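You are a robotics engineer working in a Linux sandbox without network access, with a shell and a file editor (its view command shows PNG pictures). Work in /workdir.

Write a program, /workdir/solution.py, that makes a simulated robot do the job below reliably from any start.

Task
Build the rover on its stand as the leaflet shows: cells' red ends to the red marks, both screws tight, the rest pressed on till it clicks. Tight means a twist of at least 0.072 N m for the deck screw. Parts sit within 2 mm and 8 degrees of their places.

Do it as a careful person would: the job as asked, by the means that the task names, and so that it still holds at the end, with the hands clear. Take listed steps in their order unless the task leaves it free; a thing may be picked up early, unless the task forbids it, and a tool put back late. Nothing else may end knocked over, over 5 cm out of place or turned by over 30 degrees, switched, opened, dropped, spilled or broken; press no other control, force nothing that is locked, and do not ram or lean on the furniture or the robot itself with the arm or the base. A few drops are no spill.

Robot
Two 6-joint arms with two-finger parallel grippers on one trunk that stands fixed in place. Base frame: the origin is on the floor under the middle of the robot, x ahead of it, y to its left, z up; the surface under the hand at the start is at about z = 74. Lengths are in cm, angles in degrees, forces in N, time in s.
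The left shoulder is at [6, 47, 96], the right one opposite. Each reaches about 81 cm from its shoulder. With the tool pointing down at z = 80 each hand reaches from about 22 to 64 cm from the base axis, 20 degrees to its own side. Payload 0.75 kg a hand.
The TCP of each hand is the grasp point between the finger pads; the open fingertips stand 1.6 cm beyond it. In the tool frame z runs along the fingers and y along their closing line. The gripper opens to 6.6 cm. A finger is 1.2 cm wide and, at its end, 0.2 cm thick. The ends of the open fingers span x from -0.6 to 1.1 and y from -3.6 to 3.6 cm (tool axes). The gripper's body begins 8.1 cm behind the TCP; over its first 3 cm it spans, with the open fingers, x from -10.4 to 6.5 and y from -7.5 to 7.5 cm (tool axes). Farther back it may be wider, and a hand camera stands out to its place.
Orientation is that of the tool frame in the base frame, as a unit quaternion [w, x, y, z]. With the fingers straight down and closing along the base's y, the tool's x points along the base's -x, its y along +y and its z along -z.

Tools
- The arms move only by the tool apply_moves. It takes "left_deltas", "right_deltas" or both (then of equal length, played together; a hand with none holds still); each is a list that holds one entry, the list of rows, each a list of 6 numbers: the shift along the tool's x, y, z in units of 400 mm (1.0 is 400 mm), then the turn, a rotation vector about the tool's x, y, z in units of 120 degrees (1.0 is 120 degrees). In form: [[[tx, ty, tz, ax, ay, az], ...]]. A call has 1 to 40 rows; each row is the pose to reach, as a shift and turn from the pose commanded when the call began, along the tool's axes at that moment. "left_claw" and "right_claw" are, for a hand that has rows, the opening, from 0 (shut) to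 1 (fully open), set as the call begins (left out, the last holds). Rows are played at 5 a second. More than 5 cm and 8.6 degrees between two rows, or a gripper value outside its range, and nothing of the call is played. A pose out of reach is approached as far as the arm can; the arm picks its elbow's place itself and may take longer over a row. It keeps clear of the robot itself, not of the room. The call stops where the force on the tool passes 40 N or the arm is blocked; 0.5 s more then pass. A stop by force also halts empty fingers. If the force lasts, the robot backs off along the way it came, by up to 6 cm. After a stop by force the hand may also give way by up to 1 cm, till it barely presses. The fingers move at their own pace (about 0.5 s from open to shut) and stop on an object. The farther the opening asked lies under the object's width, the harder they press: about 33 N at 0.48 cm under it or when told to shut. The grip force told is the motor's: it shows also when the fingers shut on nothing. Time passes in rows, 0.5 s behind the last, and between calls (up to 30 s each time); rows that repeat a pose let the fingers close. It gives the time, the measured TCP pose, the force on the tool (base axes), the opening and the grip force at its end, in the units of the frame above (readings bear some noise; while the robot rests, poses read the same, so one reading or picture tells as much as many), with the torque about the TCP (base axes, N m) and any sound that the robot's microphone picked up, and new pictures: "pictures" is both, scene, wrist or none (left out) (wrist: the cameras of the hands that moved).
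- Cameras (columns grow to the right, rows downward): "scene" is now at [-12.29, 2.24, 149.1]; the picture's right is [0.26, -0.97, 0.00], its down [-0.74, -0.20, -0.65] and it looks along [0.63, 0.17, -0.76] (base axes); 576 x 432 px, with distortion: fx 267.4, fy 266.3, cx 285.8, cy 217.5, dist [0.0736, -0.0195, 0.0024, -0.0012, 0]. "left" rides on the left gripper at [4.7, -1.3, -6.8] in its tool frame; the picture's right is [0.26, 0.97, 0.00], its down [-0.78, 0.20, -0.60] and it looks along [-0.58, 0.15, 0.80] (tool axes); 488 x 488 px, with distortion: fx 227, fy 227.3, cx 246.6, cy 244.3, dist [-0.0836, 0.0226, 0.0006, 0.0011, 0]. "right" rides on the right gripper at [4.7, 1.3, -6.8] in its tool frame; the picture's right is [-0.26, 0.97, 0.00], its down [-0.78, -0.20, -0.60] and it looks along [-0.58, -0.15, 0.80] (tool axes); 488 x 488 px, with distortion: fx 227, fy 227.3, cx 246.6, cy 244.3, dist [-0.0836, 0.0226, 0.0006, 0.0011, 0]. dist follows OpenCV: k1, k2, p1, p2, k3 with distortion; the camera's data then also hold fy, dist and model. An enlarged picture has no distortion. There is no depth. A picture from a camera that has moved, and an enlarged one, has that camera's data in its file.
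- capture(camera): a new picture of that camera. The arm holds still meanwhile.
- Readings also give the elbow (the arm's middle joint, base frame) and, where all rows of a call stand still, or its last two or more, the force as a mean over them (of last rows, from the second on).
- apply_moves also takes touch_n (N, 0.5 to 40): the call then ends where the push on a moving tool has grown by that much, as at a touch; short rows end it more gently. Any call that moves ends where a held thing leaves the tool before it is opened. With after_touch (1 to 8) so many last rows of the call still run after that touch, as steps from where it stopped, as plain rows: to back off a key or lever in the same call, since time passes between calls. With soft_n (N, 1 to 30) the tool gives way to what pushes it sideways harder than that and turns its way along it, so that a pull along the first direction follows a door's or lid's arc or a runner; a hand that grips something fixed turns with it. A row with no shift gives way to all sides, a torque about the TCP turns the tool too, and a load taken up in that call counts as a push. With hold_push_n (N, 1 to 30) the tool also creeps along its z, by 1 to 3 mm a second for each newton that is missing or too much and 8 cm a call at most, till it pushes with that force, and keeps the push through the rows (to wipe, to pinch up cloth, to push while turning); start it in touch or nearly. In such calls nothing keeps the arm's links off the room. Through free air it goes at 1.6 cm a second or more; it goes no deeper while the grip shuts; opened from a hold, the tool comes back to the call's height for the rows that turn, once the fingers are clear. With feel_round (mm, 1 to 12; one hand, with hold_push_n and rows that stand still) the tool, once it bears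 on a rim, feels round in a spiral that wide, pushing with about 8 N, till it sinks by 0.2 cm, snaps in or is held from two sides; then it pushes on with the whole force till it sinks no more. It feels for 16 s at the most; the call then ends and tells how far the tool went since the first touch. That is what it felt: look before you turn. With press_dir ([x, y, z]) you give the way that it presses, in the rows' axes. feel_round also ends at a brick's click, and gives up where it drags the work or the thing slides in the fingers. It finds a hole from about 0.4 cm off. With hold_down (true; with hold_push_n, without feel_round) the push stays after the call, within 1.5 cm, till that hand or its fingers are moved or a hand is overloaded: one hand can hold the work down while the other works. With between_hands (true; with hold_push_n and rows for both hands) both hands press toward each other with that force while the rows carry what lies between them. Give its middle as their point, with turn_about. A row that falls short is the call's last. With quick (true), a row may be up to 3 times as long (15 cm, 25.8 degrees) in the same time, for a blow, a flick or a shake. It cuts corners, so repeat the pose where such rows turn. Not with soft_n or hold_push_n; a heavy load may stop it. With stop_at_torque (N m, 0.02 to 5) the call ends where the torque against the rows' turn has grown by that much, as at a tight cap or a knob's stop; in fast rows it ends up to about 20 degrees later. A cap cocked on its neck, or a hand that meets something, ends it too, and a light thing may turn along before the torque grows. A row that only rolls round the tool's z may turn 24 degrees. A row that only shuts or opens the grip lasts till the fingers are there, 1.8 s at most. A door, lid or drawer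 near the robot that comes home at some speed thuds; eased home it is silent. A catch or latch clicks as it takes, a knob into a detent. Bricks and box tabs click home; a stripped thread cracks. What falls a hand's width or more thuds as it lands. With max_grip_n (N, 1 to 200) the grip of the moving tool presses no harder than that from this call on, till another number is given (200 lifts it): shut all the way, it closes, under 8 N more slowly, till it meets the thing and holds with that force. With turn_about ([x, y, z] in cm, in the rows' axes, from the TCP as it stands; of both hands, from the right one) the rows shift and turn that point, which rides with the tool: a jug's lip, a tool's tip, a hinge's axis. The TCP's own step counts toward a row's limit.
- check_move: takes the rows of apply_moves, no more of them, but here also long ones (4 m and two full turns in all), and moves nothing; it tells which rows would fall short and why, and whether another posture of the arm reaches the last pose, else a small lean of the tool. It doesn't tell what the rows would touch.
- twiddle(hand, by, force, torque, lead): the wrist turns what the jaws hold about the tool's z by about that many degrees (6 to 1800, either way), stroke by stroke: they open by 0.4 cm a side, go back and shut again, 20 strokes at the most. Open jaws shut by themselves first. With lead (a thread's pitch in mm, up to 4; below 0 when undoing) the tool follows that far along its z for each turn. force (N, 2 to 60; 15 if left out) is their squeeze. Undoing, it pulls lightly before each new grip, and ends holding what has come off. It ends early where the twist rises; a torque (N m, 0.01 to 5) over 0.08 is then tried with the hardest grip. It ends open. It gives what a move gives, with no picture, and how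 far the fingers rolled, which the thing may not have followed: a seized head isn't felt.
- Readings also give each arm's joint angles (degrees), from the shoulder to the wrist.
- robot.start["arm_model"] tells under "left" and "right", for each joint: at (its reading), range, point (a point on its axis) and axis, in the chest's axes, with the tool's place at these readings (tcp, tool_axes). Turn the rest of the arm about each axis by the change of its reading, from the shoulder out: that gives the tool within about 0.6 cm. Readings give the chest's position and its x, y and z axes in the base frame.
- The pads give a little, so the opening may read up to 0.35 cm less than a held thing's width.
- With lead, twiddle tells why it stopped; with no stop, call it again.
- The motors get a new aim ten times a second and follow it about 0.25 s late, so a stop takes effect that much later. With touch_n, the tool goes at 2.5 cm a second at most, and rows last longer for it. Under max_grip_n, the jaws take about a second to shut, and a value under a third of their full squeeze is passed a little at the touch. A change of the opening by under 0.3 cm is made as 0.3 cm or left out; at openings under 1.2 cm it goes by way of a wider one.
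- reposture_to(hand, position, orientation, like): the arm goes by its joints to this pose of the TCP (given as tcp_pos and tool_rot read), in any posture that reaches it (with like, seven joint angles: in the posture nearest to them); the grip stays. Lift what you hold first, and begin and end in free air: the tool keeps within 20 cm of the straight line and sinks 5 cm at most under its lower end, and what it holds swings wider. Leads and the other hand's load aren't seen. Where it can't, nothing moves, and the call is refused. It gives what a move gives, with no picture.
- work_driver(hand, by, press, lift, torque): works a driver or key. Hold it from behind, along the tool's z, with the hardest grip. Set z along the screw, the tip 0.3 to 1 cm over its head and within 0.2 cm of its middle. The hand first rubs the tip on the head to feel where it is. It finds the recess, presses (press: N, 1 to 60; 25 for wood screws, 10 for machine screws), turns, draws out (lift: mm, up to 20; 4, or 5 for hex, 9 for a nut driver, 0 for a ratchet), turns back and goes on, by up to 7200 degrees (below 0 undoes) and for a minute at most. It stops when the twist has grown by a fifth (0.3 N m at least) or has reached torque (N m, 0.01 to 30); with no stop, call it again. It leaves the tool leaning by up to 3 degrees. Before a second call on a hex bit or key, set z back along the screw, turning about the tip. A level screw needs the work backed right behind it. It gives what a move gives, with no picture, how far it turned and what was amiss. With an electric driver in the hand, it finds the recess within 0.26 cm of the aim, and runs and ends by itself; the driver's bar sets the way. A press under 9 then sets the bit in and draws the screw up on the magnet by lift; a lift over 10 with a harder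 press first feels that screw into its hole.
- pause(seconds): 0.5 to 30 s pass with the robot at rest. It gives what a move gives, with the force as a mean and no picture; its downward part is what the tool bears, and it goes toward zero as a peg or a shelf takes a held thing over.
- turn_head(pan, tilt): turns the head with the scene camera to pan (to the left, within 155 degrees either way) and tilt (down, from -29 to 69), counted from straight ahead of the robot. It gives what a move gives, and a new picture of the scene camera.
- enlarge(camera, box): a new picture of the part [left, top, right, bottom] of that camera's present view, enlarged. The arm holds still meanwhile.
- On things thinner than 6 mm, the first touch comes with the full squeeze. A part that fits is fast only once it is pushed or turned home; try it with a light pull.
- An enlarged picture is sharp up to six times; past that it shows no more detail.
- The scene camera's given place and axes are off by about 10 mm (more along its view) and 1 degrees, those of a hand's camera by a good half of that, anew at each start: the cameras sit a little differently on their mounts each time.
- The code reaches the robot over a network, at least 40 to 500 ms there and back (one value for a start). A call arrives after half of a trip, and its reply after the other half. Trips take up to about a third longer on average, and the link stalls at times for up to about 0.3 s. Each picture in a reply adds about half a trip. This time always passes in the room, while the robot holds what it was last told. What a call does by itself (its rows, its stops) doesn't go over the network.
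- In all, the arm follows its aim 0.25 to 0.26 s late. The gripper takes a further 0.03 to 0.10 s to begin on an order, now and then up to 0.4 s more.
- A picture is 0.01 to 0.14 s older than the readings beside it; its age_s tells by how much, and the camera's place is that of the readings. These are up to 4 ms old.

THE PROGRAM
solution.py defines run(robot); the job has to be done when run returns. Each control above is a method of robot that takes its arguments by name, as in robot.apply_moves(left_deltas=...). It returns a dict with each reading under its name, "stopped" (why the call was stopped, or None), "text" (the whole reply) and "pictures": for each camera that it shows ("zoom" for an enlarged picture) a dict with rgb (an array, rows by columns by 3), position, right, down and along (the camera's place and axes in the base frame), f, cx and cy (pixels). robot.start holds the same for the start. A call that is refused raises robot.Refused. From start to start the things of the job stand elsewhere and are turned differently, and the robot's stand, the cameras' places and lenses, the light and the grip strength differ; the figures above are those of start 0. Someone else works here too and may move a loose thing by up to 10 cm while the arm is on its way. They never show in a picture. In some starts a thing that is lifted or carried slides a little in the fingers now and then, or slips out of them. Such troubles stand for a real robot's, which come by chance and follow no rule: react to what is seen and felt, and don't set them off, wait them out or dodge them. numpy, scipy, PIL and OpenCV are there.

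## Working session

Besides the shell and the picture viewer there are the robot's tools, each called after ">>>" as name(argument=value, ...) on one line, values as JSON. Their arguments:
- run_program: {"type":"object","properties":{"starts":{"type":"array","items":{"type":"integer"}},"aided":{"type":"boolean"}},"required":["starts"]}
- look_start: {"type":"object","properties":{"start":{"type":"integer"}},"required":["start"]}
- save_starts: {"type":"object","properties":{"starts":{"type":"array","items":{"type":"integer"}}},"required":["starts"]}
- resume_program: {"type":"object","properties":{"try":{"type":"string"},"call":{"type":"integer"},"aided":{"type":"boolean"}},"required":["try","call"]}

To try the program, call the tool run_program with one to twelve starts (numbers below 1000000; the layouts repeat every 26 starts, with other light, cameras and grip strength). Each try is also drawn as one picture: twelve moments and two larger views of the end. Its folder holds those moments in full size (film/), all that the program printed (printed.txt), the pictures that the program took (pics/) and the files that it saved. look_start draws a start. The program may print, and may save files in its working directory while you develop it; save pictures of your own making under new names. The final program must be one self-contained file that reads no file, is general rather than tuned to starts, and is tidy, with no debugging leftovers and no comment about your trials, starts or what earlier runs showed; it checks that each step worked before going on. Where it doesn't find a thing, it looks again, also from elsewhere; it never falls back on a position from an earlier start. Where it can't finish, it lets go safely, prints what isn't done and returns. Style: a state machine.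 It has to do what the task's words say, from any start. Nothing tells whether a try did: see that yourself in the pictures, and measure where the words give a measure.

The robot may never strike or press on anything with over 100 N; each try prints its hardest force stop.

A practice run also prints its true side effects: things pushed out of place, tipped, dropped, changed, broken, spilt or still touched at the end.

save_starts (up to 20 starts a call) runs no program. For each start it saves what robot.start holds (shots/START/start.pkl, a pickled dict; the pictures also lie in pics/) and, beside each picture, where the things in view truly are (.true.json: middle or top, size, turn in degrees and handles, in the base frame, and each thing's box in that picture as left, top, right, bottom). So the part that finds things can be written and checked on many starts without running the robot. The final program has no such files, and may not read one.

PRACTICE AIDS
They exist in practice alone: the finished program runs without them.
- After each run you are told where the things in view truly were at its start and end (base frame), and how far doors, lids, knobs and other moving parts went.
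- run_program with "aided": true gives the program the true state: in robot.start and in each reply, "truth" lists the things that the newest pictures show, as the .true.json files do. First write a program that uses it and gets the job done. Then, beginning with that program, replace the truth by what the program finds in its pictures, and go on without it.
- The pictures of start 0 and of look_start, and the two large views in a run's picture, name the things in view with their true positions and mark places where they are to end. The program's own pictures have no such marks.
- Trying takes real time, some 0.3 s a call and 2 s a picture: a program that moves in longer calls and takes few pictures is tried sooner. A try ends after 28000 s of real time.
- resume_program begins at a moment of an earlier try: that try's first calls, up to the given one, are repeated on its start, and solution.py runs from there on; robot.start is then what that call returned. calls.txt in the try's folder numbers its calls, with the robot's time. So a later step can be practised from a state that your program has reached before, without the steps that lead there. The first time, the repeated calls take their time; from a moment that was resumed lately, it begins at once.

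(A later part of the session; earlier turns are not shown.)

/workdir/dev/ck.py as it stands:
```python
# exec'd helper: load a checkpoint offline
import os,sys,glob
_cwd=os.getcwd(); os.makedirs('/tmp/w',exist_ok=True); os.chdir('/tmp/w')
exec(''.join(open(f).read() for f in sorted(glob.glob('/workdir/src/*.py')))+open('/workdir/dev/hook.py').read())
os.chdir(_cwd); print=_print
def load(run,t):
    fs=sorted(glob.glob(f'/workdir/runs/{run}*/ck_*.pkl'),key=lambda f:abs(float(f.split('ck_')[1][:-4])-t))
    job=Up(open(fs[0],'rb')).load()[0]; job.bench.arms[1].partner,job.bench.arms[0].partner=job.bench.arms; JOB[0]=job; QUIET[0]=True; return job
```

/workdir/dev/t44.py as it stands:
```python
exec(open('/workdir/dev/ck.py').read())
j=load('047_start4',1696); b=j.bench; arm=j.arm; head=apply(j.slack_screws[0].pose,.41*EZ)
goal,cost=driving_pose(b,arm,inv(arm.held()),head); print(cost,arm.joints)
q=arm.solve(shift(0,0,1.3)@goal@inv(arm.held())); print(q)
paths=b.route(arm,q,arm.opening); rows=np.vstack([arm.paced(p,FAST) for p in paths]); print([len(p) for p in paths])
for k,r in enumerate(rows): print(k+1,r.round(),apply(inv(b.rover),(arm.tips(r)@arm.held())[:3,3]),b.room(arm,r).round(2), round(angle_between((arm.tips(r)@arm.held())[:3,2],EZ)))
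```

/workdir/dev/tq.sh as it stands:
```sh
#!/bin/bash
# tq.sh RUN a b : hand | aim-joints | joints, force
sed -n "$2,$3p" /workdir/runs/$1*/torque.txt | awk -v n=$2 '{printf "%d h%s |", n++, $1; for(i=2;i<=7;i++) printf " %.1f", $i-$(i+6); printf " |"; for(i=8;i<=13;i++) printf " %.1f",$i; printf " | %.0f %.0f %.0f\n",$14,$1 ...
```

```bash
cd /workdir && python3 dev/t44.py | head -70; ls runs/047_start4* | head -5; grep -n "^drive\|^take_driver\|^return_driver\|!!\|^recover\|^reseat" runs/047_start4*/notes.txt | sed -n 1,60p | cut -c1-170
```

```text
0.4625050092384682 [50.24 47.58 58.01 81.8  35.51 89.7 ]
[  55.99   55.67   43.21  -57.94   23.21 -111.62]
[85]
1 [50. 48. 57. 80. 36. 89.] [-1.89 -5.38  6.76] 1.96 4
2 [50. 48. 56. 76. 36. 86.] [-1.47 -3.65  6.86] 2.07 10
3 [50. 48. 55. 71. 36. 83.] [-1.1  -1.94  7.13] 2.36 17
4 [50. 48. 53. 67. 36. 81.] [-0.82 -0.27  7.57] 2.8 23
5 [50. 49. 52. 63. 37. 78.] [-0.61  1.33  8.15] 3.0 30
6 [50. 49. 50. 59. 37. 75.] [-0.48  2.86  8.88] 3.0 36
7 [50. 49. 49. 56. 38. 71.] [-0.45  4.28  9.73] 3.0 42
8 [50. 50. 47. 52. 38. 68.] [-0.5   5.59 10.69] 3.0 49
9 [50. 50. 46. 48. 39. 65.] [-0.64  6.77 11.74] 3.0 55
10 [51. 51. 44. 45. 40. 61.] [-0.88  7.82 12.86] 3.0 61
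11 [51. 51. 43. 42. 40. 57.] [-1.2   8.71 14.02] 3.0 67
12 [51. 51. 42. 39. 41. 53.] [-1.6   9.45 15.22] 3.0 73
13 [51. 52. 40. 36. 42. 49.] [-2.08 10.03 16.43] 3.0 78
14 [51. 52. 39. 33. 42. 45.] [-2.63 10.44 17.63] 3.0 84
15 [51. 53. 37. 30. 43. 40.] [-3.24 10.7  18.79] 3.0 89
16 [52. 53. 36. 27. 44. 36.] [-3.9  10.79 19.9 ] 3.0 94
17 [52. 54. 35. 25. 44. 31.] [-4.6  10.73 20.93] 3.0 99
18 [52. 54. 34. 22. 45. 27.] [-5.33 10.52 21.88] 3.0 103
19 [52. 55. 33. 20. 45. 22.] [-6.08 10.17 22.72] 3.0 107
20 [53. 55. 32. 18. 46. 17.] [-6.84  9.69 23.45] 3.0 110
21 [53. 55. 31. 15. 46. 12.] [-7.59  9.1  24.04] 3.0 113
22 [53. 56. 30. 13. 46.  7.] [-8.32  8.4  24.49] 3.0 115
23 [53. 56. 30. 11. 46.  2.] [-9.02  7.63 24.8 ] 3.0 117
24 [53. 56. 29.  9. 46. -3.] [-9.67  6.79 24.95] 3.0 118
25 [54. 56. 29.  6. 46. -8.] [-10.27   5.9   24.94] 3.0 118
26 [ 54.  57.  29.   4.  46. -13.] [-10.8    4.98  24.77] 3.0 117
27 [ 54.  57.  29.   2.  45. -19.] [-11.26   4.05  24.46] 3.0 115
28 [ 54.  57.  29.   0.  45. -24.] [-11.63   3.13  23.99] 3.0 113
29 [ 55.  57.  29.  -2.  44. -29.] [-11.9    2.24  23.38] 3.0 110
30 [ 55.  57.  29.  -4.  43. -34.] [-12.08   1.39  22.64] 3.0 106
31 [ 55.  57.  30.  -6.  43. -39.] [-12.14   0.61  21.78] 3.0 103
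32 [ 55.  57.  30.  -8.  42. -44.] [-12.1   -0.08  20.82] 3.0 98
33 [ 55.  56.  31. -11.  41. -49.] [-11.95  -0.69  19.76] 3.0 93
34 [ 56.  56.  32. -13.  40. -54.] [-11.68  -1.17  18.64] 3.0 88
35 [ 56.  56.  32. -15.  39. -59.] [-11.31  -1.54  17.46] 3.0 83
36 [ 56.  56.  33. -18.  38. -64.] [-10.82  -1.78  16.24] 3.0 78
37 [ 56.  56.  34. -20.  36. -69.] [-10.23  -1.88  15.02] 3.0 72
38 [ 56.  56.  35. -23.  35. -73.] [-9.54 -1.83 13.8 ] 3.0 66
39 [ 56.  56.  36. -25.  34. -78.] [-8.76 -1.63 12.61] 3.0 60
40 [ 56.  56.  37. -28.  33. -82.] [-7.9  -1.29 11.47] 3.0 54
41 [ 56.  56.  38. -31.  32. -86.] [-6.97 -0.8  10.39] 3.0 48
42 [ 56.  55.  38. -34.  30. -90.] [-5.98 -0.16  9.41] 3.0 42
43 [ 56.  55.  39. -37.  29. -94.] [-4.94  0.6   8.52] 3.0 36
44 [ 56.  55.  40. -40.  28. -98.] [-3.86  1.49  7.76] 3.0 29
45 [  56.   55.   41.  -44.   27. -101.] [-2.75  2.49  7.14] 2.31 23
46 [  56.   55.   41.  -48.   26. -104.] [-1.64  3.6   6.66] 1.86 16
47 [  56.   56.   42.  -52.   25. -107.] [-0.53  4.79  6.35] 1.53 10
48 [  56.   56.   43.  -56.   24. -110.] [0.56 6.05 6.19] 1.31 3
49 [  56.   56.   43.  -57.   23. -111.] [0.94 6.5  6.18] 1.29 1
50 [  56.   56.   43.  -58.   23. -112.] [1.1  6.7  6.18] 1.29 0
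calls.txt
ck_1014.1.pkl
ck_1108.9.pkl
ck_1263.7.pkl
ck_1357.7.pkl
71:  !! Trouble("the grip on the green dome is 0.0 cm wide, which doesn't fit")
72:recover t254 w132 motor
295:  !! Trouble("the rover can't be made out")
296:recover t1158 w629 screw
334:  !! Trouble("the rover can't be made out")
335:recover t1231 w696 screw
366:  !! Trouble('the screw is not where it was')
367:recover t1365 w780 screw
423:take_driver t1554 w888 controller
429:  !! Trouble('the driver is not where it was')
430:recover t1577 w898 controller
433:take_driver t1582 w899 controller
442:drive t1613 w912 controller
469:drive t1696 w972 controller
473:  !! Trouble('the right arm was stopped: stopped in row 15 (right hand): the force on the tool passed its limit at 40 N (the readings are from after the stop); the co
474:recover t1707 w978 controller
477:drive t1709 w978 controller
483:  !! Trouble('the rover sits askew on its stand')
484:recover t1714 w984 controller
485:reseat t1721 w989 controller
490:recover t1752 w1011 controller
493:drive t1759 w1014 controller
513:  !! Trouble('the right arm was stopped: stopped in row 1 (left hand): the force on the tool passed its limit at 40 N (the readings are from after the stop); the comm
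514:recover t1832 w1065 controller
517:drive t1846 w1074 controller
544:  !! Trouble('the driver has not tightened the screw')
545:recover t1943 w1144 controller
548:return_driver t1944 w1144 controller
566:take_driver t1986 w1169 controller
575:return_driver t2015 w1185 controller
594:take_driver t2049 w1206 controller
603:return_driver t2078 w1221 controller
622:take_driver t2112 w1239 controller
631:return_driver t2140 w1254 controller
650:take_driver t2174 w1274 controller
659:return_driver t2204 w1289 controller
678:take_driver t2237 w1306 controller
687:return_driver t2268 w1319 controller
706:take_driver t2296 w1331 controller
715:return_driver t2330 w1343 controller
734:take_driver t2364 w1357 controller
743:return_driver t2392 w1368 controller
762:take_driver t2426 w1383 controller
771:return_driver t2453 w1393 controller
790:take_driver t2487 w1407 controller
799:return_driver t2516 w1418 controller
818:take_driver t2550 w1432 controller
827:return_driver t2577 w1442 controller
846:take_driver t2610 w1456 controller
855:return_driver t2643 w1467 controller
874:take_driver t2676 w1481 controller
883:return_driver t2702 w1491 controller
902:take_driver t2735 w1506 controller
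911:return_driver t2764 w1516 controller
930:take_driver t2798 w1531 controller
939:return_driver t2825 w1541 controller
958:take_driver t2858 w1555 controller
967:return_driver t2892 w1568 controller
986:take_driver t2922 w1581 controller
995:return_driver t2948 w1592 controller
```

```bash
cd /workdir && grep -n "!!" runs/047_start{5,6,7}*/notes.txt | cut -c1-260; cat dev/n.sh
```

```text
runs/047_start5/notes.txt:239:  !! Trouble('the deck is not where it was')
runs/047_start5/notes.txt:557:  !! Trouble('the green dome is not where it was')
runs/047_start6/notes.txt:73:  !! Trouble('the right arm was stopped: stopped in row 2 (right hand): the force on the tool passed its limit at 40 N (the readings are from after the stop); the commanded pose is now the measured one')
runs/047_start7/notes.txt:124:  !! Trouble('the clip is not where it was')
runs/047_start7/notes.txt:224:  !! Trouble("the grip on the bumper is 0.53 cm wide, which doesn't fit")
#!/bin/bash
# n.sh RUN [from-pattern [to-pattern]] : brief notes ; P=1 keeps picture lines
f=$(ls -d /workdir/runs/$1*|head -1)/notes.txt
sed -E 's/ +/ /g; s/\[ /[/g; s/ \]/]/g; s/([0-9])\. /\1 /g; s/([0-9])\.\]/\1]/g; s/\b0\./\./g; s/ w[0-9]+ / /; s/array//; s/np.float[0-9]+//; s/Trouble//' $f | sed -n "/${2:-.}/,/${3:-ZZZ}/p" | { [ -n "$P" ] && cat || grep -v '^ #'; } | grep -v '^choose\|^carry t\|^check t\|^recover t\|^set_down t' | sed -E 's/^CK call /CK/' | sed -E "s/ F \[[^]]*\]//; s/apply_moves //; s/ direct True//" | cut -c1-130 | awk '/^(pick|hunt|poke)/{printf "\n"} {printf "%s;",$0}'; echo
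```

```bash
cd /workdir && sed -n 469,484p runs/047_start4*/notes.txt | cut -c1-330; grep -n "^ *73[0-9]" runs/047_start4*/calls.txt | cut -c1-220; sed -n 66,76p runs/047_start6*/notes.txt | cut -c1-250
```

```text
drive t1696 w972 controller
   #262 driver 0.95 sh0.53 [ 0.   -0.02  0.09 -0.34 -0.1   0.13] n7 r1.0 0.1s
   #263 bit 0.89 sh0.68 [-0.01  0.07 -0.22  1.63  0.22  0.57] n7 r2.5 0.1s
   > 734 apply_moves stopped in row 15 (right hand): the force on the tool passed its limit at 40 N (the readings are from after the stop); the commanded pose is now the measured one
  !! Trouble('the right arm was stopped: stopped in row 15 (right hand): the force on the tool passed its limit at 40 N (the readings are from after the stop); the commanded pose is now the measured one')
recover t1707 w978 controller
CK call 736
choose t1709 w978 controller
drive t1709 w978 controller
   #264 driver 0.95 sh0.53 [ 0.01 -0.01 -0.01 -0.15  0.3   0.02] n7 r1.0 0.1s
   #265 bit 0.91 sh0.52 [-0.02  0.13 -0.1   0.23 -0.84 -0.74] n7 r2.5 0.1s
   #266 built 0.53 sh0.78 [ 0.3   0.05  0.02  0.61  0.22 -1.67] n7 r0.8 0.4s
   #267 built 0.55 sh0.78 [ 0.31  0.05  0.01  0.45  0.38 -1.66] n25 r0.8 1.1s
   #268 built 0.75 sh0.77 [ 0.63 -0.    0.43  0.15 10.03 -0.89] n9 r0.8 0.6s
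  !! Trouble('the rover sits askew on its stand')
recover t1714 w984 controller
730:730 1695.9 s enlarge
731:731 1696.5 s enlarge
732:732 1702.9 s apply_moves
733:733 1706.7 s apply_moves
734:734 1707.7 s reposture_to
735:735 1708.7 s reposture_to
736:736 1709.1 s enlarge
737:737 1709.7 s enlarge
738:738 1714.4 s apply_moves
739:739 1714.7 s enlarge
pick t220 w114 motor right cost 6.3 direct False green dome tilt 33>33 wNone at [62. -9. 75.]
   #58 green dome 0.76 sh1.00 [-0.03 -0.1  -0.28  1.88 -2.54 -0.8 ] n1 r0.8 0.0s
   #59 green dome 0.77 sh1.00 [ 0.03  0.05 -0.17  2.05 -2.26 -0.06] n1 r0.8 0.0s
  touch 0.23
   #60 green dome 0.78 sh1.00 [-0.03 -0.03 -0.2  -0.22  0.27 -0.23] n1 r0.5 0.0s
  off [-0.11 -0.15 -0.03]
   > 120 apply_moves stopped in row 2 (right hand): the force on the tool passed its limit at 40 N (the readings are from after the stop); the commanded pose is now the measured one
  !! Trouble('the right arm was stopped: stopped in row 2 (right hand): the force on the tool passed its limit at 40 N (the readings are from after the stop); the commanded pose is now the measured one')
recover t257 w125 motor
CK call 125
choose t265 w128 motor
```

```bash
cd /workdir && ls runs/047_start4*/ | grep -v ck_ ; ls runs/047_start4*/film | head -20; n=$(grep -c "" runs/047_start4*/torque.txt); echo $n; awk '{ if ($8>49 && $8<58 && $1==1 && ($13>80 || $13<-100)) print NR}' runs/047_start4*/torque.txt | tr '\n' ' ' | cut -c1-600; echo; n=$(grep -c apply_moves <(sed -n 1,120p runs/047_start6*/calls.txt)); echo $n; dev/tq.sh 047_start6 $((n-8)) $((n+2))
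```

```text
calls.txt
film
film.png
notes.txt
o
pics
printed.txt
solution.py
torque.txt
00_0s.png
01_79s.png
02_189s.png
03_406s.png
04_786s.png
05_1082s.png
06_1492s.png
07_2042s.png
08_2791s.png
09_3257s.png
10_3802s.png
11_4409s.png
1366
105 106 107 108 109 110 111 123 124 368 369 370 371 442 443 444 445 458 459 473 474 475 476 486 487 488 489 490 491 492 493 494 495 496 500 501 502 516 517 518 519 520 527 528 529 530 531 532 533 534 535 539 540 541 542 549 550 551 552 553 554 555 556 557 558 559 560 561 562 563 564 565 

61
53 h1 | -0.2 -0.2 -1.2 0.1 0.2 0.0 | 40.8 65.8 44.9 -33.4 51.6 -113.1 | -14 -11 4
54 h1 | -0.1 -0.2 -1.0 0.1 0.4 -0.2 | 40.7 66.0 44.5 -33.4 51.5 -113.2 | -5 -3 4
55 h1 | 0.1 -0.4 -0.6 -0.0 0.3 -0.2 | 40.7 66.2 44.1 -33.2 51.9 -113.2 | -3 -4 3
56 h1 | 0.1 -2.8 0.3 -0.1 -0.5 -0.1 | 40.7 66.2 44.1 -33.4 52.8 -113.3 | 12 10 -5
57 h1 | -0.0 -2.6 -0.1 0.2 -0.1 -0.0 | 40.7 66.0 44.6 -33.4 51.8 -113.0 | 14 13 -3
58 h1 | 0.1 0.0 -0.9 0.1 0.2 -0.1 | 40.7 66.1 44.5 -33.4 51.6 -113.2 | -12 -10 7
59 h1 | -0.1 0.4 -0.1 0.8 0.4 -0.0 | 40.8 66.1 44.6 -33.8 51.6 -113.2 | -2 -1 11
60 h1 | 0.2 0.5 -0.1 0.4 -0.7 0.4 | 40.5 66.0 44.6 -33.4 52.7 -113.6 | -12 -8 16
61 h1 | -0.0 -1.8 -0.3 -0.2 0.1 0.4 | 40.5 66.0 44.4 -33.5 52.6 -114.0 | 2 2 -2
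62 h1 | 0.0 -1.8 -0.3 -0.2 0.1 0.1 | 40.5 66.0 44.4 -33.5 52.6 -113.7 | 9 8 -2
63 h1 | 0.1 -3.2 0.1 0.2 0.2 -0.4 | 41.4 59.7 49.6 -33.5 53.9 -113.4 | 14 12 -4
```

```bash
cd /workdir && n=$(grep -c apply_moves <(sed -n 1,733p runs/047_start4*/calls.txt)); echo $n; awk '$1==1 && $8>49 && $8<58 && $11>75 && $11<90 && $13>80 {print NR}' runs/047_start4*/torque.txt | tr '\n' ' '; echo; dev/tq.sh 047_start4 $((n-12)) $((n+1))
```

```text
505
473 474 475 476 486 487 488 489 490 491 492 493 494 495 496 
493 h1 | -0.2 1.4 0.7 -0.5 -0.1 -0.4 | 50.3 49.4 59.7 85.7 34.5 85.2 | 0 0 16
494 h1 | 0.0 -2.4 -0.9 0.0 0.1 0.4 | 50.3 49.3 59.8 86.0 34.5 84.9 | -2 -2 -5
495 h1 | -0.1 -1.9 -1.3 -0.2 0.1 0.8 | 50.3 49.2 59.1 86.1 34.9 85.4 | -7 -7 -3
496 h1 | 0.1 -4.1 -0.9 0.3 -0.2 0.5 | 50.2 47.9 58.3 81.8 35.4 89.7 | 1 2 -9
497 h0 | 0.0 -1.1 -0.5 0.4 -0.1 -0.4 | 20.4 34.8 107.1 73.2 34.2 62.1 | -2 2 1
498 h0 | -0.0 -2.3 0.1 0.6 0.3 -0.5 | 20.3 31.9 107.1 69.2 35.1 67.1 | 5 -2 -7
499 h0 | -0.2 -1.0 -0.9 -0.2 0.2 -0.1 | -6.6 -17.9 96.8 0.2 100.6 -6.9 | 1 -1 -5
500 h1 | -0.2 -6.3 -0.2 -0.2 0.0 -0.5 | 56.0 57.8 43.6 -59.3 22.4 -110.1 | 16 28 -14
501 h1 | -0.0 -5.0 -0.9 -1.1 -0.1 0.1 | 55.9 57.2 42.4 -53.3 23.3 -116.2 | 5 8 -11
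502 h1 | -0.2 -6.2 -0.5 -0.1 -0.5 -0.1 | 56.0 56.9 37.9 -44.4 27.2 -126.7 | 9 15 -12
503 h0 | 0.3 -0.3 -0.8 0.2 -0.3 0.3 | 23.5 27.3 103.8 61.8 37.9 79.2 | -7 4 2
504 h0 | 0.3 -0.5 0.2 0.4 -0.6 -0.2 | 23.5 29.0 103.9 63.4 37.2 77.1 | 0 2 3
505 h0 | 0.4 -2.4 0.2 0.5 -0.7 -0.2 | 23.5 28.7 103.9 63.4 37.2 77.0 | 6 -2 -4
506 h0 | 0.1 -0.3 -0.3 -0.2 -0.0 0.7 | 23.8 28.8 104.4 64.1 36.4 76.4 | 3 -1 2
```

```bash
cd /workdir && grep -n "driver\|holder\|HOLDER" src/c_shapes.py src/d_vision.py; sed -n '/^def laid/,/^def untw/p' src/*.py; sed -n '/^def yawed/,/^$/p' src/*.py; sed -n 423,441p runs/047_start4*/notes.txt | cut -c1-150
```

```text
src/c_shapes.py:110:    """The end of the electric driver's shaft, from the tip."""
src/c_shapes.py:164:          "wheel": wheel_solids(), "bit": bit_solids(), "handle": handle_solids(), "driver": bit_solids() + handle_solids(),
src/c_shapes.py:166:          "holder": box((-5.28, 5.28), (-3.5, 3.5), (0, 7.07), "wood") + spot(0.5, 7.07, "black"),
src/c_shapes.py:168:IN_HOLDER = shift(0, 0, 0.7)
src/c_shapes.py:169:SOLIDS["driver in holder"] = SOLIDS["holder"] + moved(IN_HOLDER, SOLIDS["driver"])
src/c_shapes.py:194:RESTS["holder"], RESTS["driver"], PROPPED["driver"] = [np.eye(4)], [IN_HOLDER], [IN_HOLDER]
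def laid(kind, t):
    """The pose nearest to a given one in which a part rests on the table."""
    middle = SHAPES[kind].centre
    x, y, z = apply(t, middle)
    rest = min(RESTS[kind], key=lambda r: angle_between(r[2, :3], t[2, :3]) + abs(apply(r, middle)[2] + TABLE_TOP - z))
    m = t[:3, :3] @ rest[:3, :3].T
    return shift(x, y, TABLE_TOP) @ spin(0, 0, np.degrees(np.arctan2(m[1, 0] - m[0, 1], m[0, 0] + m[1, 1]))) @ rest


# ---------------------------------------------------------------- vision

TINTS = np.array([  # for each of COLOURS: hue and its leeway, least and most saturation, least and most value
    (0, 999, -1, 0.13, 0.5, 9), (0, 999, -1, 0.2, -1, 0.36), (219, 50, 0.04, 0.2, 0.45, 1.0),
    (0, 999, -1, 0.2, 0.25, 0.72), (188, 14, 0.18, 1, -1, 9), (47, 8, 0.42, 1, -1, 9), (19, 7, 0.3, 1, -1, 9),
    (-2, 9, 0.33, 1, -1, 9), (130, 25, 0.25, 1, -1, 9), (214, 9, 0.33, 1, 0.4, 9), (227, 11, 0.2, 1, -1, 1.0),
    (33, 10, 0.16, 0.45, 0.3, 9), (0, 999, -1, 0.24, 0.2, 9), (300, 20, 0.35, 1, -1, 9)], np.float32)
BLACK, SHINY, GLITTER = map(COLOURS.index, ("black", "shiny", "glitter"))
DIRECTIONS = 8
SCREW_STEPS = np.array([(0, 0, 0, 0, 0, 0), (0.1, 0, 0, 0, 0, 8), (0, 0.1, 0, 0, 0, -8), (-0.1, 0, 0, 0, 0, 8), (0, -0.1, 0, 0, 0, -8)])


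def ramp(x):
    return np.clip(x, 0, 1)


def tones(image):
    """Hue, saturation and value; the saturation of dark pixels is played down."""
    hsv = cv2.cvtColor(np.maximum(image, 0), cv2.COLOR_RGB2HSV)
    hsv[..., 1] *= hsv[..., 2] * 1.15 / (hsv[..., 2] + 0.15)
    return hsv


def likeness(hsv, colour):
    """How well tones match a colour (or an array of colours), from 0 to 1."""
    hue, leeway, s0, s1, v0, v1 = np.moveaxis(TINTS[colour], -1, 0)
    h, s, v = np.moveaxis(hsv, -1, 0)
    return (ramp(2 - abs((h - hue + 180) % 360 - 180) / leeway) * ramp(1 + (s - s0) / np.clip(s0 / 2, 0.02, 0.12))
            * ramp(1 + (s1 - s) / 0.1) * ramp(1 + np.minimum(v - v0, v1 - v) / 0.18))


def table_tint(rgb):
    """The colour cast of a picture in which the table is the main bright thing."""
    px = rgb[::3, ::3].reshape(-1, 3).astype(float)
    px = px[px.max(1) < 252] if (px.max(1) < 252).any() else px
    px = px[px.sum(1) >= np.percentile(px.sum(1), 60)] + 1
    px /= px.mean(1, keepdims=True)
    tint = np.median(px, axis=0)
    for width in (0.08, 0.04, 0.03):
        tint = np.average(px, axis=0, weights=np.exp(-((px - tint) ** 2).sum(1) / width ** 2) + 1e-9)
    return tint


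def balanced(rgb, tint):
    """A picture in which the well-lit table is white."""
    image = rgb.astype(np.float32) / np.float32(tint)
    px = image[::4, ::4].reshape(-1, 3)
    value = px.max(1)
    plain = value[(value - px.min(1) < 0.15 * value) & (value > 90)]
    return image / np.float32(np.percentile(plain, 80) if len(plain) > 0.02 * len(px) else 200)


class View:
    """A picture without distortion, and where its camera is taken to be."""

    def __init__(self, image, focal, centre, eye):
        self.image, self.focal, self.centre, self.eye = image, focal, np.array(centre, float), eye
        self.size = np.array(image.shape[1::-1])

    def flat(self, points):
        """The pixels of points in the camera's frame."""
        return points[..., :2] / np.maximum(points[..., 2:], 0.05) * self.focal + self.centre

    def pixels(self, points):
        return self.flat(apply(inv(self.eye), points))

    def rays(self, pixels):
        return np.c_[(pixels - self.centre) / self.focal, np.ones(len(pixels))]

    def ground(self, pixels, height):
        """The points at a height that pixels show."""
        rays = self.rays(pixels) @ self.eye[:3, :3].T
        return self.eye[:3, 3] + rays * (height - self.eye[2, 3]) / np.minimum(rays[:, 2:], -1e-3)

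    def scale(self, point):
        """Pixels to the centimetre at a point."""
        return self.focal / max(apply(inv(self.eye), point)[2], 2.0)

    def within(self, pixels, margin=0):
        return ((pixels >= margin) & (pixels <= self.size - 1 - margin)).all(-1)

    def patch(self, low, high, scale):
        """A part of the picture at a smaller scale, or None if next to nothing of it is there."""
        low, high = np.clip(low, 0, self.size).astype(int), np.clip(high, 0, self.size).astype(int)
        if (high - low).min() * scale < 12:
            return None
        image = self.image[low[1]:high[1], low[0]:high[0]]
        if scale < 1:
            image = cv2.resize(image, None, fx=scale, fy=scale, interpolation=cv2.INTER_AREA)
        return View(image, self.focal * scale, (self.centre - low + 0.5) * scale - 0.5, self.eye)

    def painted(self, scale):
        """The picture with a colour of their own on patches that glitter, as a screw does but not its shadow."""
        def disc(size):
            return cv2.getStructuringElement(cv2.MORPH_ELLIPSE, (int(size) | 1,) * 2)

        def closed(image, size):
            return cv2.morphologyEx(image, cv2.MORPH_CLOSE, disc(max(size * scale, 3)))

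        value = cv2.GaussianBlur(self.image.mean(2), (0, 0), 0.7)
        ridges = closed(value, 0.36) + closed(-value, 0.36)
        mask = ramp((ridges - 2 * np.median(ridges) - 0.02) / 0.06) * ramp(2.5 - self.hsv[..., 1] / 0.1)
        mask = -closed(-closed(mask, 0.3), 0.28)[..., None]
        return View(np.float32(self.image * (1 - mask) + mask * [0.7, 0.1, 0.7]), self.focal, self.centre, self.eye)

    def render(self, things, stride=1):
        """Inverse depth, index and colour of (shape, pose) pairs at every so many pixels."""
        grid = np.dstack(np.meshgrid(*[np.arange(0, n, stride) for n in self.size]))
        found = cast([(shape, inv(self.eye) @ t) for shape, t in things], self.rays(grid.reshape(-1, 2)))
        return [layer.reshape(grid.shape[:2]) for layer in found[:3]]

    def cover(self, things):
        """Notes the things that may hide, or lie behind, what is looked for."""
        self.stride = max(1, round(np.sqrt(self.size.prod()) / 130))
        near, _, self.behind = self.render(things, self.stride)
        self.front = ndimage.maximum_filter(near, 3)

    def covering(self, pixels):
        at = np.minimum(np.clip(pixels / self.stride + 0.5, 0, None).astype(int), np.array(self.front.shape[::-1]) - 1)
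        return self.front[at[:, 1], at[:, 0]], self.behind[at[:, 1], at[:, 0]]

    def smooth(self):
        return cv2.GaussianBlur(np.sqrt(np.maximum(self.image, 0) + 0.05), (0, 0), 0.8)

    def hsv(self):
        return tones(cv2.GaussianBlur(self.image, (0, 0), 0.7))

    def shows(self, pixels, colours):
        at = np.clip(np.round(pixels).astype(int), 0, self.size - 1)
        return likeness(self.hsv[at[:, 1], at[:, 0]], colours)

    def unexplained(self, things, margin, colours=range(len(COLOURS))):
        """A mask of the pixels that are not on the things' faces of some colours, nor within a margin of them."""
        known = np.uint8(np.isin(self.render(things, 2)[2], colours))
        known = cv2.resize(known, None, fx=2, fy=2)[:self.size[1], :self.size[0]]
        return 1 - cv2.dilate(known, np.ones((2 * margin + 1,) * 2))

    def layers(self, margin):
        """Maps of the colours, and of edges by their direction, with a margin round them."""
        gx, gy = (cv2.Sobel(self.smooth, -1, dx, 1 - dx) / 8 for dx in (1, 0))
        xx, xy, yy = (gx * gx).sum(2), (gx * gy).sum(2), (gy * gy).sum(2)
        total = xx + yy + 0.0008
        along = cv2.GaussianBlur(np.dstack([(xx - yy) / total, 2 * xy / total]), (0, 0), 1.0)
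        maps = [likeness(self.hsv, k) for k in range(len(COLOURS))]
        maps += [along @ np.float32([np.cos(a), np.sin(a)]) for a in np.arange(DIRECTIONS) * 2 * np.pi / DIRECTIONS]
        return np.pad(np.float32(maps), ((0, 0), (margin, margin), (margin, margin)))


class Sketch:
    """What a view should show of a shape at a pose: points on its edges and on its faces."""

    def __init__(self, view, shape, t, edges=150, faces=200):
        local = inv(view.eye) @ t
        a, b = shape.points[shape.ends[:, 0]], shape.points[shape.ends[:, 1]]
        facing = np.einsum("ekj,ej->ek", shape.normals, inv(local)[:3, 3] - a) > 0
        drawn = (facing[:, 0] != facing[:, 1]) | (shape.sharp & facing[:, 0])
        a, b = a[drawn], b[drawn]
        pa, pb = apply(local, a), apply(local, b)
        ua, ub = view.flat(pa), view.flat(pb)
        length = np.linalg.norm(ub - ua, axis=1) * (np.minimum(pa[:, 2], pb[:, 2]) > 1) + 1e-6
        length = np.minimum(length, view.size.max())
        total = np.cumsum(length)
        marks = np.arange(1, max(total[-1], 2), max(2.0, total[-1] / (2.5 * edges)))
        k = np.minimum(np.searchsorted(total, marks), len(total) - 1)
        points = b[k] + (a[k] - b[k]) * ((total[k] - marks) / length[k])[:, None]
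        seen = apply(local, points)
        at, normal = view.flat(seen), unit((ub - ua)[k])[:, ::-1] * [1, -1]
        corners = np.clip(view.flat(apply(local, shape.points)), 0, view.size - 1)
        low, high = corners.min(0), corners.max(0)
        spots = low + (high - low) * (np.arange(faces)[:, None] * [0.754878, 0.569840] % 1)
        n = len(at)
        near, _, colour, face = cast([(shape, local)],
                                     view.rays(np.vstack([at, at - 1.2 * normal, at + 1.2 * normal, spots])))
        depth, sides, across = near[:3 * n].reshape(3, n), colour[n:3 * n].reshape(2, n), face[n:3 * n].reshape(2, n, 3)
        real = (depth[0] * (seen[:, 2] - 0.03) < 1) & (sides.max(0) >= 0) & (
            (sides[0] != sides[1]) | ((across[0] * across[1]).sum(1) < 0.85)
            | (abs(depth[1] - depth[2]) * seen[:, 2] ** 2 > 0.25 + 4 * seen[:, 2] / view.focal))
        front, behind = view.covering(at)
        keep = real & view.within(at, 3) & (front * (seen[:, 2] - 0.25) < 1)
        keep &= (sides.min(0) >= 0) | (behind != BLACK) | (sides.max(0) != BLACK)
        flip = sides[0] < 0
        normal[flip], sides[:, flip] = -normal[flip], sides[::-1, flip]
        self.share = keep.sum() / max(real.sum(), 1)
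        self.points, self.at, self.normal = points[keep], at[keep], normal[keep]
        self.inner, self.outer, self.behind = sides[0, keep], sides[1, keep], behind[keep]
        keep = (colour[3 * n:] >= 0) & (view.covering(spots)[0] < near[3 * n:])
        self.spots, self.colours = spots[keep], colour[3 * n:][keep]
        weights = np.bincount(self.colours)[self.colours] ** -0.5
        self.weights = weights / max(weights.sum(), 1e-9)

    def slide(self, windows):
        """The best score, and its shift, as the sketch slides over the windows of a view's layers."""
        if len(self.at) < 8 or len(self.spots) < 4:
            return -9.0, np.zeros(2)
        radius = windows.shape[-1] // 2
        rim = (self.outer < 0) & (self.behind != self.inner) & (self.inner != SHINY)
        way = np.round(np.arctan2(self.normal[:, 1], self.normal[:, 0]) / np.pi * DIRECTIONS).astype(int) % DIRECTIONS
        at = np.round(np.vstack([self.at, self.spots, (self.at + 2.5 * self.normal)[rim]])).astype(int)
        layer = np.r_[len(COLOURS) + way, self.colours, self.inner[rim]]
        weight = np.r_[np.full(len(way), 1 / len(way)), self.weights, np.full(rim.sum(), -0.6 / max(rim.sum(), 1))]
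        at = np.clip(at, 0, np.array(windows.shape[2:0:-1]) - 1)
        score = np.tensordot(np.float32(weight), windows[layer, at[:, 1], at[:, 0]], 1)
        best = np.unravel_index(score.argmax(), score.shape)
        return float(score[best]), np.array(best[::-1], float) - radius

    def match(self, view, at, radius):
        """For each edge point, how far along its normal the picture's edge lies, and how clear it is."""
        steps = np.arange(-radius - 3, radius + 3.01, 0.5)
        line = at[:, None] + self.normal[:, None] * steps[:, None]
        side = 1.2 * self.normal[:, None, ::-1] * [1, -1]
        profile = sum(cv2.remap(view.smooth, np.float32(line + k * side), None, cv2.INTER_CUBIC,
                                borderMode=cv2.BORDER_REPLICATE) for k in (-1, 0, 1)) / 3
        slope = np.linalg.norm(profile[:, 2:] - profile[:, :-2], axis=2)[:, 4:-4]
        hsv = tones(profile ** 2 - 0.05)
        inner, outer = (likeness(hsv, np.maximum(c, 0)[:, None]) for c in (self.inner, self.outer))
        lead = inner - outer * (self.outer >= 0)[:, None]
        agree = np.where((self.inner == self.outer)[:, None], np.minimum(inner[:, 2:-10], inner[:, 10:-2]),
                         ramp(lead[:, 2:-10] - lead[:, 10:-2]))
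        peak = (slope[:, 1:-1] >= slope[:, :-2]) & (slope[:, 1:-1] >= slope[:, 2:])
        score = peak * np.minimum(slope[:, 1:-1], 0.08) ** 0.7 * (0.4 + agree) * np.exp(-(steps[6:-6] / radius) ** 2)
        k, rows = score.argmax(1), np.arange(len(at))
        before, top, after = (slope[rows, k + d] for d in range(3))
        offset = steps[6:-6][k] + 0.25 * np.clip((before - after) / np.minimum(before - 2 * top + after, -1e-6), -1, 1)
        return offset, ramp((top - 0.008) / 0.03) * (score.max(1) > 0)


class Fit:
    """A pose found in a view, with a score from 0 to 1 and the information about a step at the shape's centre."""

    def __init__(self, t, score, on_edges, surprise, information, share):
        self.pose, self.score, self.on_edges, self.surprise = t, score - surprise, on_edges, surprise
        self.information, self.share = information, share


def pixel_rates(view, points, centre):
    """How the pixels of points move with a step about a centre: (n, 2, 6)."""
    seen = apply(inv(view.eye), points)
    out = np.zeros((len(seen), 2, 3))
    out[:, 0, 0] = out[:, 1, 1] = 1
    out[:, :, 2] = -seen[:, :2] / seen[:, 2:]
    out = (out * (view.focal / seen[:, 2, None, None])) @ view.eye[:3, :3].T
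    return np.concatenate([out, np.radians(np.cross((points - centre)[:, None], out))], axis=2)


def refine(view, shape, t, expected, prior, radii, edges):
    """Draws a pose onto the picture's edges; the prior is the information about the expected pose."""
    for radius in radii:
        sketch = Sketch(view, shape, t, edges)
        if len(sketch.at) < 10 or not len(sketch.spots):
            return None
        for _ in range(4):
            centre, points = apply(t, shape.centre), apply(t, sketch.points)
            offset, clear = sketch.match(view, view.pixels(points), radius)
            slopes = np.einsum("nk,nkj->nj", sketch.normal, pixel_rates(view, points, centre))
< truncated lines 272-2084 >
...rover(helper) and bench.see_rover(helper, view):
                view.eye = helper.eye()
                before = arm.tips() @ arm.held()
                seen_from += [unit(sights[best, :2])] if bench.watch_load(arm, view) else []
                note('  watch', len(seen_from), (step_to(before, arm.tips() @ arm.held(), apply(inv(before), middle)).reshape(2, 3) @ bench.rover[:3, :3]).ravel(), sights[best] @ bench.rover[:3, :3])
            if len(seen_from) == 2:
                break
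        return len(seen_from)

    def watch(self):
        """Finds with the other hand's camera where the part really is: its own sees poorly how far off it is."""
        bench, arm, seat, goal = self.bench, self.arm, self.todo[0], self.plan.goal
        self.watches += 1
        arm.slide(backed(goal @ inv(arm.held()), bench.rover[:3, :3] @ seat.way * (seat.stroke + 0.6)))
        self.look_at_rover(arm, apply(goal, arm.load.shape.hull))
        seen = self.sees_load()
        arm.carry(arm.load, arm.held(), WATCH_DOUBTS if seen else np.maximum(WATCH_DOUBTS, SLID_DOUBTS))
        if not self.watch_load(apply(arm.tips() @ arm.held(), arm.load.shape.hull)) and not seen:
            raise Trouble(f"the {seat.kind} can't be made out in the fingers")
        self.ease_off()
        return self.insert

    def shows_in_place(self, part):
        """Whether the camera of the hand at work shows a part at the next seat."""
        bench, goal = self.bench, self.bench.rover @ self.todo[0].pose
        view = self.look_at_rover(self.arm, apply(goal, part.shape.hull))
        fit = locate(view, part.shape, [goal], 0.7, (0.15, 0.15, 0.15, 3, 3, 3),
                     bench.hiding(self.arm) + drawn(bench.things([part])))
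        note('  check', fit and (round(fit.score, 2), log6(inv(goal) @ fit.pose)))
        if not fit or fit.score < 0.45:
            return False
        moved_by = np.linalg.norm(apply(fit.pose, part.shape.hull) - apply(goal, part.shape.hull), axis=1)
        return moved_by.mean() < 0.3 or path_lengths(np.array([goal, fit.pose]), 0.45, max(8, 14 / part.shape.radius))[0] < 1

    def check(self):
        """Looks whether the part that was put in is in its place; if that doesn't show, looks again from elsewhere."""
        part = self.placed
        if norm(self.arm.tips()[:3, 3] - part.centre) > 11 or not self.shows_in_place(part):
            self.ease_off()
            if not self.face(part.centre, (9, 12)) or not self.shows_in_place(part):
                self.placed, part.inspected = None, False
                raise Trouble(f"the {part.kind} is not in its place")
        return self.poke if self.todo[0].clicks else self.advance

    def press_home(self, seat):
        """Presses on a part that is in its seat with shut fingertips. True if it clicks."""
        bench, way = self.bench, self.bench.rover[:3, :3] @ seat.way
        for spot in seat.pokes:
            self.ease_off()
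            spot = apply(bench.rover @ seat.pose, np.array(spot))
            arm, tips = poking_pose(bench, seat, spot)
            if arm:
                bench.go(self.use(arm), arm.solve(backed(tips, 2 * way)), seat.span)
                if seat.tips_rover:
                    self.steady(tips, spot, seat.burden)
                arm.heard = ""
                self.land(arm, backed(tips, 0.15 * way) if seat.span else tips, way)
                if seat.span:
                    arm.settle(backed(tips, 0.15 * way), (0.045, 0.5))
                    arm.grip()
                self.poking = tips
                self.press(seat, tips, apply(inv(tips), spot))
                arm.relax()
                arm.set_opening(seat.span)
                arm.slide(backed(tips, 2.5 * way), MEDIUM)
                if "snap" in arm.heard:
                    return True
        return False

    def poke(self):
        """Presses the part home; if it won't click, it is taken out and put in anew."""
        seat = self.todo[0]
        if not self.press_home(seat):
            if self.failures < PATIENCE // 2:
                self.shunned.append(self.plan.grasp)
                self.placed.inspected, self.placed = False, None
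                raise Trouble(f"the {seat.kind} has not clicked")
            self.undone.append(f"the {seat.kind} has not clicked")
        return self.advance

    def mend(self):
        """Presses the nearest part home again, as something has popped out of its catch."""
        fitted = [seat for seat in SEATS if seat.clicks and seat not in self.todo]
        seat = min(fitted, key=lambda seat: norm((seat.pose - self.todo[0].pose)[:3, 3]), default=None)
        if seat and not self.press_home(seat):
            self.undone.append(f"the {seat.kind} may have come loose")
        return self.check

    def advance(self):
        seat = self.todo.pop(0)
        self.bench.loose.remove(self.placed)
        self.bench.add_to_rover(Thing(seat.kind, self.bench.rover @ seat.pose))
        self.slack_screws += self.bench.fitted[-1:] if seat.kind == "screw" else []
        self.failures, self.rounds, self.shunned, self.placed = 0, 0, [], None
        self.ease_off()
        return self.choose

    def take_driver(self):
        """Takes the driver out of its holder."""
        bench, driver = self.bench, self.bench.driver
        arm = self.face(driver.centre, (16, 20))
        if not arm or not bench.see_part(arm, driver, 2.5):
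            raise Trouble("the driver is not where it was")
        bench.see_part(arm, bench.holder, 1.0)
        arm, grasp = driver_grasp(bench, [screw.pose[:3, 3] for screw in self.slack_screws])
        tips = driver.pose @ grasp
        bench.go(self.use(arm), arm.solve(backed(tips, 2 * way_in(tips))), FULL_OPENING)
        for share in (1, 0):
            if not bench.see_part(arm, driver, 1.0):
                raise Trouble("the driver is not where it was")
            bench.see_part(arm, bench.holder, 1.0)
            tips = driver.pose @ grasp
            arm.slide(backed(tips, share * way_in(tips)), MEDIUM)
        arm.settle(tips, (0.1, 1))
        arm.set_opening(0)
        if abs(arm.opening - DRIVER_WIDTH) > 0.4:
            raise Trouble(f"the grip on the driver is {arm.opening} cm wide, which doesn't fit")
        arm.carry(driver, inv(grasp))
        arm.weight, self.grip_width = DRIVER_WEIGHT, arm.opening
        bench.fixtures.remove(driver)
        arm.slide(shift(0, 0, DRIVER_LIFT) @ arm.tips(), (0.8, 3))
        return self.choose

    def see_driver(self):
        """Finds how the driver sits in the fingers."""
        self.see_load()
        self.arm.carry(self.arm.load, self.arm.held(), GRIP_DOUBTS)
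        self.bench.see_bit(self.arm)

    def draw_bit(self, rise):
        """Draws the bit up out of a screw's head; while it is wedged there, wriggles it under a light pull."""
        arm, start = self.arm, self.arm.tips()
        arm.relax()
        for radius in 2 * STIRS:
            arm.stir(shift(0, 0, 0.2) @ start, arm.held()[:3, 3], radius * normals(EZ), 8 * radius * EZ, 5 * EZ)
            note('  draw', radius, (arm.tips() - start)[:3, 3], arm.force)
            if (arm.tips() - start)[2, 3] > 0.3:
                break
        arm.slide(shift(0, 0, rise) @ start, free=False)
        note('  drawn', rise, (arm.tips() - start)[:3, 3], arm.force)

    def drive(self):
        """Sets the bit in a screw's head and presses, which starts the driver, till its clutch clicks."""
        bench, arm, screw = self.bench, self.arm, self.slack_screws[0]
        head = apply(screw.pose, 0.41 * EZ)
        self.see_driver()
        goal, cost = driving_pose(bench, arm, inv(arm.held()), head)
        if cost == np.inf:
            self.failures += 1
            return self.return_driver

        def tips(height):
            return shift(*aside + height * EZ) @ goal @ inv(arm.held())

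        def height():
            return (arm.tips() @ arm.held())[2, 3] - head[2]

        aside = bench.random.normal(0, 0.04 * self.failures, 3) * [1, 1, 0]
        bench.go(arm, arm.solve(tips(1.3)))
        arm.shaken(bench.rover[:3, 3])
        bench.see_rover(arm)
        self.see_driver()
        arm.settle(tips(1.0), (0.15, 0.7))
        self.watch_load(np.array([head, head + 3 * EZ]))
        self.steady(tips(-0.9), head, -15 * EZ)
        arm.settle(tips(0.35), (0.05, 0.5))
        arm.heard = ""
        arm.slide(tips(-0.2), CREEP, free=False)
        for before, force in zip((0,) + DRIVING_PUSHES, DRIVING_PUSHES):
            clicked = "click" in arm.heard
            arm.push(tips(np.clip(height(), -1.0, 0)), -before * EZ, -force * EZ, arm.held()[:3, 3])
            report(self, force, goal)
            if clicked:
                break
        tight = "click" in arm.heard and height() < -0.1
        self.draw_bit(1.3 - height())
        self.ease_off()
        if not tight:
            raise Trouble("the driver has not tightened the screw")
        screw.pose = shift(0, 0, -SCREW_RISE) @ screw.pose
        self.slack_screws.pop(0)
        self.failures = 0
        return self.choose

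    def return_driver(self):
        """Stands the driver back in its holder."""
        bench, arm, driver, holder = self.bench, self.arm, self.bench.driver, self.bench.holder
        depth = holder.shape.high[2] - IN_HOLDER[2, 3]

        def look():
            self.see_driver()
            bench.see_part(arm, holder, 1.0)
            goal[:3, 3] = (holder.pose @ IN_HOLDER)[:3, 3]

        goal = driver.pose.copy()
        self.see_driver()
        bench.go(arm, arm.solve(shift(0, 0, depth + 1.5) @ goal @ inv(arm.held())))
        look()
        if next(self.lower(goal, -EZ, depth, look, Search(-EZ, 2.5), 10), None) is None:
            raise Trouble("the driver does not go into its holder")
        arm.weight = 0.0
        self.release(FULL_OPENING)
        bench.fixtures.append(driver)
        if not bench.see_part(arm, driver, 1.0):
            self.undone.append("the driver does not seem to stand in its holder")
        return self.choose

    def recover(self):
        """Gets the arms into a known state, clear of things."""
        bench, arm = self.bench, self.arm
        for some in bench.arms:
            if some is arm or not some.in_step:
                with contextlib.suppress(self.robot.Refused):
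                    some.renew_aim()
        if arm.load and arm.opening < max(self.grip_width - 0.6, 0.12):
            arm.load.pose = arm.tips() @ arm.held()
            self.lose(arm.load)
            arm.carry(None)
        if arm.load and bench.room(arm, arm.joints) < 0.5:
            arm.slide(shift(0, 0, 2) @ arm.tips())
        elif not arm.load and bench.fitted and bench.room(arm, arm.joints) < 1.5:
            self.release(PICK_SLACK)
        self.ease_off()
        if bench.askew is not None and self.failures < PATIENCE:
            return self.reseat
        if arm.load and arm.load is not bench.driver:
            self.retries -= 1
            if self.plan.width and self.retries >= 0 and self.failures < PATIENCE:
                return self.carry
            self.shunned.append(inv(arm.held()))
            self.plan = Shift(bench, arm.load, arm)
            if self.plan.cost < np.inf:
                return self.set_down
            raise Trouble(f"there is no place to put the {arm.load.kind} down")
        return self.choose if bench.calibrated or self.failures >= PATIENCE else self.survey

    def reseat(self):
        """Drags the rover off the fence of its stand, on which it has come to ride."""
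        bench, tipped, self.bench.askew = self.bench, self.bench.askew, None
        self.retries += 1
        homes = holding_spots(bench)
        downhill, spots = unit(tipped[:3, 2] * [1, 1, 0]), apply(tipped @ inv(bench.rover), homes)
        ways = (homes - spots) * [1, 1, 0] + 0.35 * downhill
        if self.arm.load:
            bench.go(self.arm, self.arm.solve(shift(0, 0, 4) @ self.arm.tips()))
        else:
            bench.park(self.arm)
        things = bench.things() + obstacles(self.arm, self.arm.joints) * bool(self.arm.load)
        _, arm, tips, best = pressing_pose([arm for arm in bench.arms if not arm.load], homes,
                                           0.3 * (spots.mean(0) - spots) @ downhill - 3 * np.linalg.norm(ways, axis=1), -EZ, things)
        if not arm:
            raise Trouble("there is no way to set the rover straight")
        tips = shift(*spots[best] - homes[best]) @ tips
        bench.go(arm, arm.solve(backed(tips, -2 * EZ)), 0)
        arm.settle(backed(tips, -0.8 * EZ), (0.1, 1))
        arm.slide(tips, CREEP, free=False)
        arm.push(tips, 0 * EZ, -8 * EZ, np.zeros(3))
        for share in np.linspace(0, 1, int(norm(ways[best]) / 0.3) + 2)[1:]:
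            arm.push(shift(*share * ways[best]) @ tips, -8 * EZ, 3 * unit(ways[best]) - 8 * EZ, np.zeros(3))
            note('  drag', (arm.tips() - tips)[:3, 3], ways[best], downhill, apply(inv(bench.rover), tips[:3, 3]), log6(inv(bench.rover) @ tipped))
        arm.relax()
        arm.slide(shift(0, 0, 2) @ arm.tips(), MEDIUM)
        self.look_at_rover(arm, apply(bench.rover, bench.built.hull))
        return self.recover

    def finish(self):
        """Makes sure that the rover sits straight on its stand, and takes the hands away."""
        bench = self.bench
        if self.failures < PATIENCE and self.face(bench.rover[:3, 3], (16, 20)):
            self.look_at_rover(self.arm, apply(bench.rover, bench.built.hull))
        for arm in self.bench.arms:
            self.bench.park(arm)


def run(robot):
    Job(robot).run()
def yawed(kind, rests, place, step):
    """Resting poses at a place on the table, turned all round."""
    return [shift(place[0], place[1], TABLE_TOP) @ spin(0, 0, yaw) @ rest for rest in rests
            for yaw in range(0, 1 if upright(kind, rest) else 360, step)]

take_driver t1554 w888 controller
   #238 driver 0.58 sh0.89 [ 0.47  0.78 -0.04 -3.93  0.72 12.6 ] n1 r2.5 0.1s
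   #239 holder 0.70 sh0.72 [ 0.19  0.36  0.65 -0.25  0.79  1.1 ] n1 r1.0 0.1s
   #240 driver 0.52 sh0.93 [ 0.99 -0.47  0.03  2.41 -2.52 13.2 ] n1 r1.0 0.1s
   #241 holder 0.78 sh0.83 [-0.03 -0.04 -0.16 -0.31 -0.03 -0.11] n1 r1.0 0.1s
   #242 driver 0.37 sh0.86 [-1.3   0.02  0.14 -2.86  2.91 -0.26] n1 r1.0 0.1s
  !! Trouble('the driver is not where it was')
recover t1577 w898 controller
CK call 680
choose t1582 w899 controller
take_driver t1582 w899 controller
   #243 driver 0.75 sh0.88 [-1.3   0.1   0.37  0.23  0.42  1.38] n1 r2.5 0.0s
   #244 holder 0.87 sh0.70 [ 0.07  0.09 -0.08 -0.11 -0.17 -0.02] n1 r1.0 0.0s
   #245 driver 0.93 sh0.91 [-0.08 -0.32  0.13 -0.35  1.19 -0.09] n1 r1.0 0.1s
   #246 holder 0.86 sh0.62 [-0.09 -0.21 -0.16 -0.12  0.03  0.05] n1 r1.0 0.0s
   #247 driver 0.93 sh0.93 [ 0.06  0.03 -0.03  0.11  0.09 -0.06] n1 r1.0 0.1s
   #248 holder 0.82 sh0.54 [ 0.12  0.05 -0.09 -0.22  1.21  0.13] n1 r1.0 0.0s
CK call 693
choose t1613 w912 controller
```

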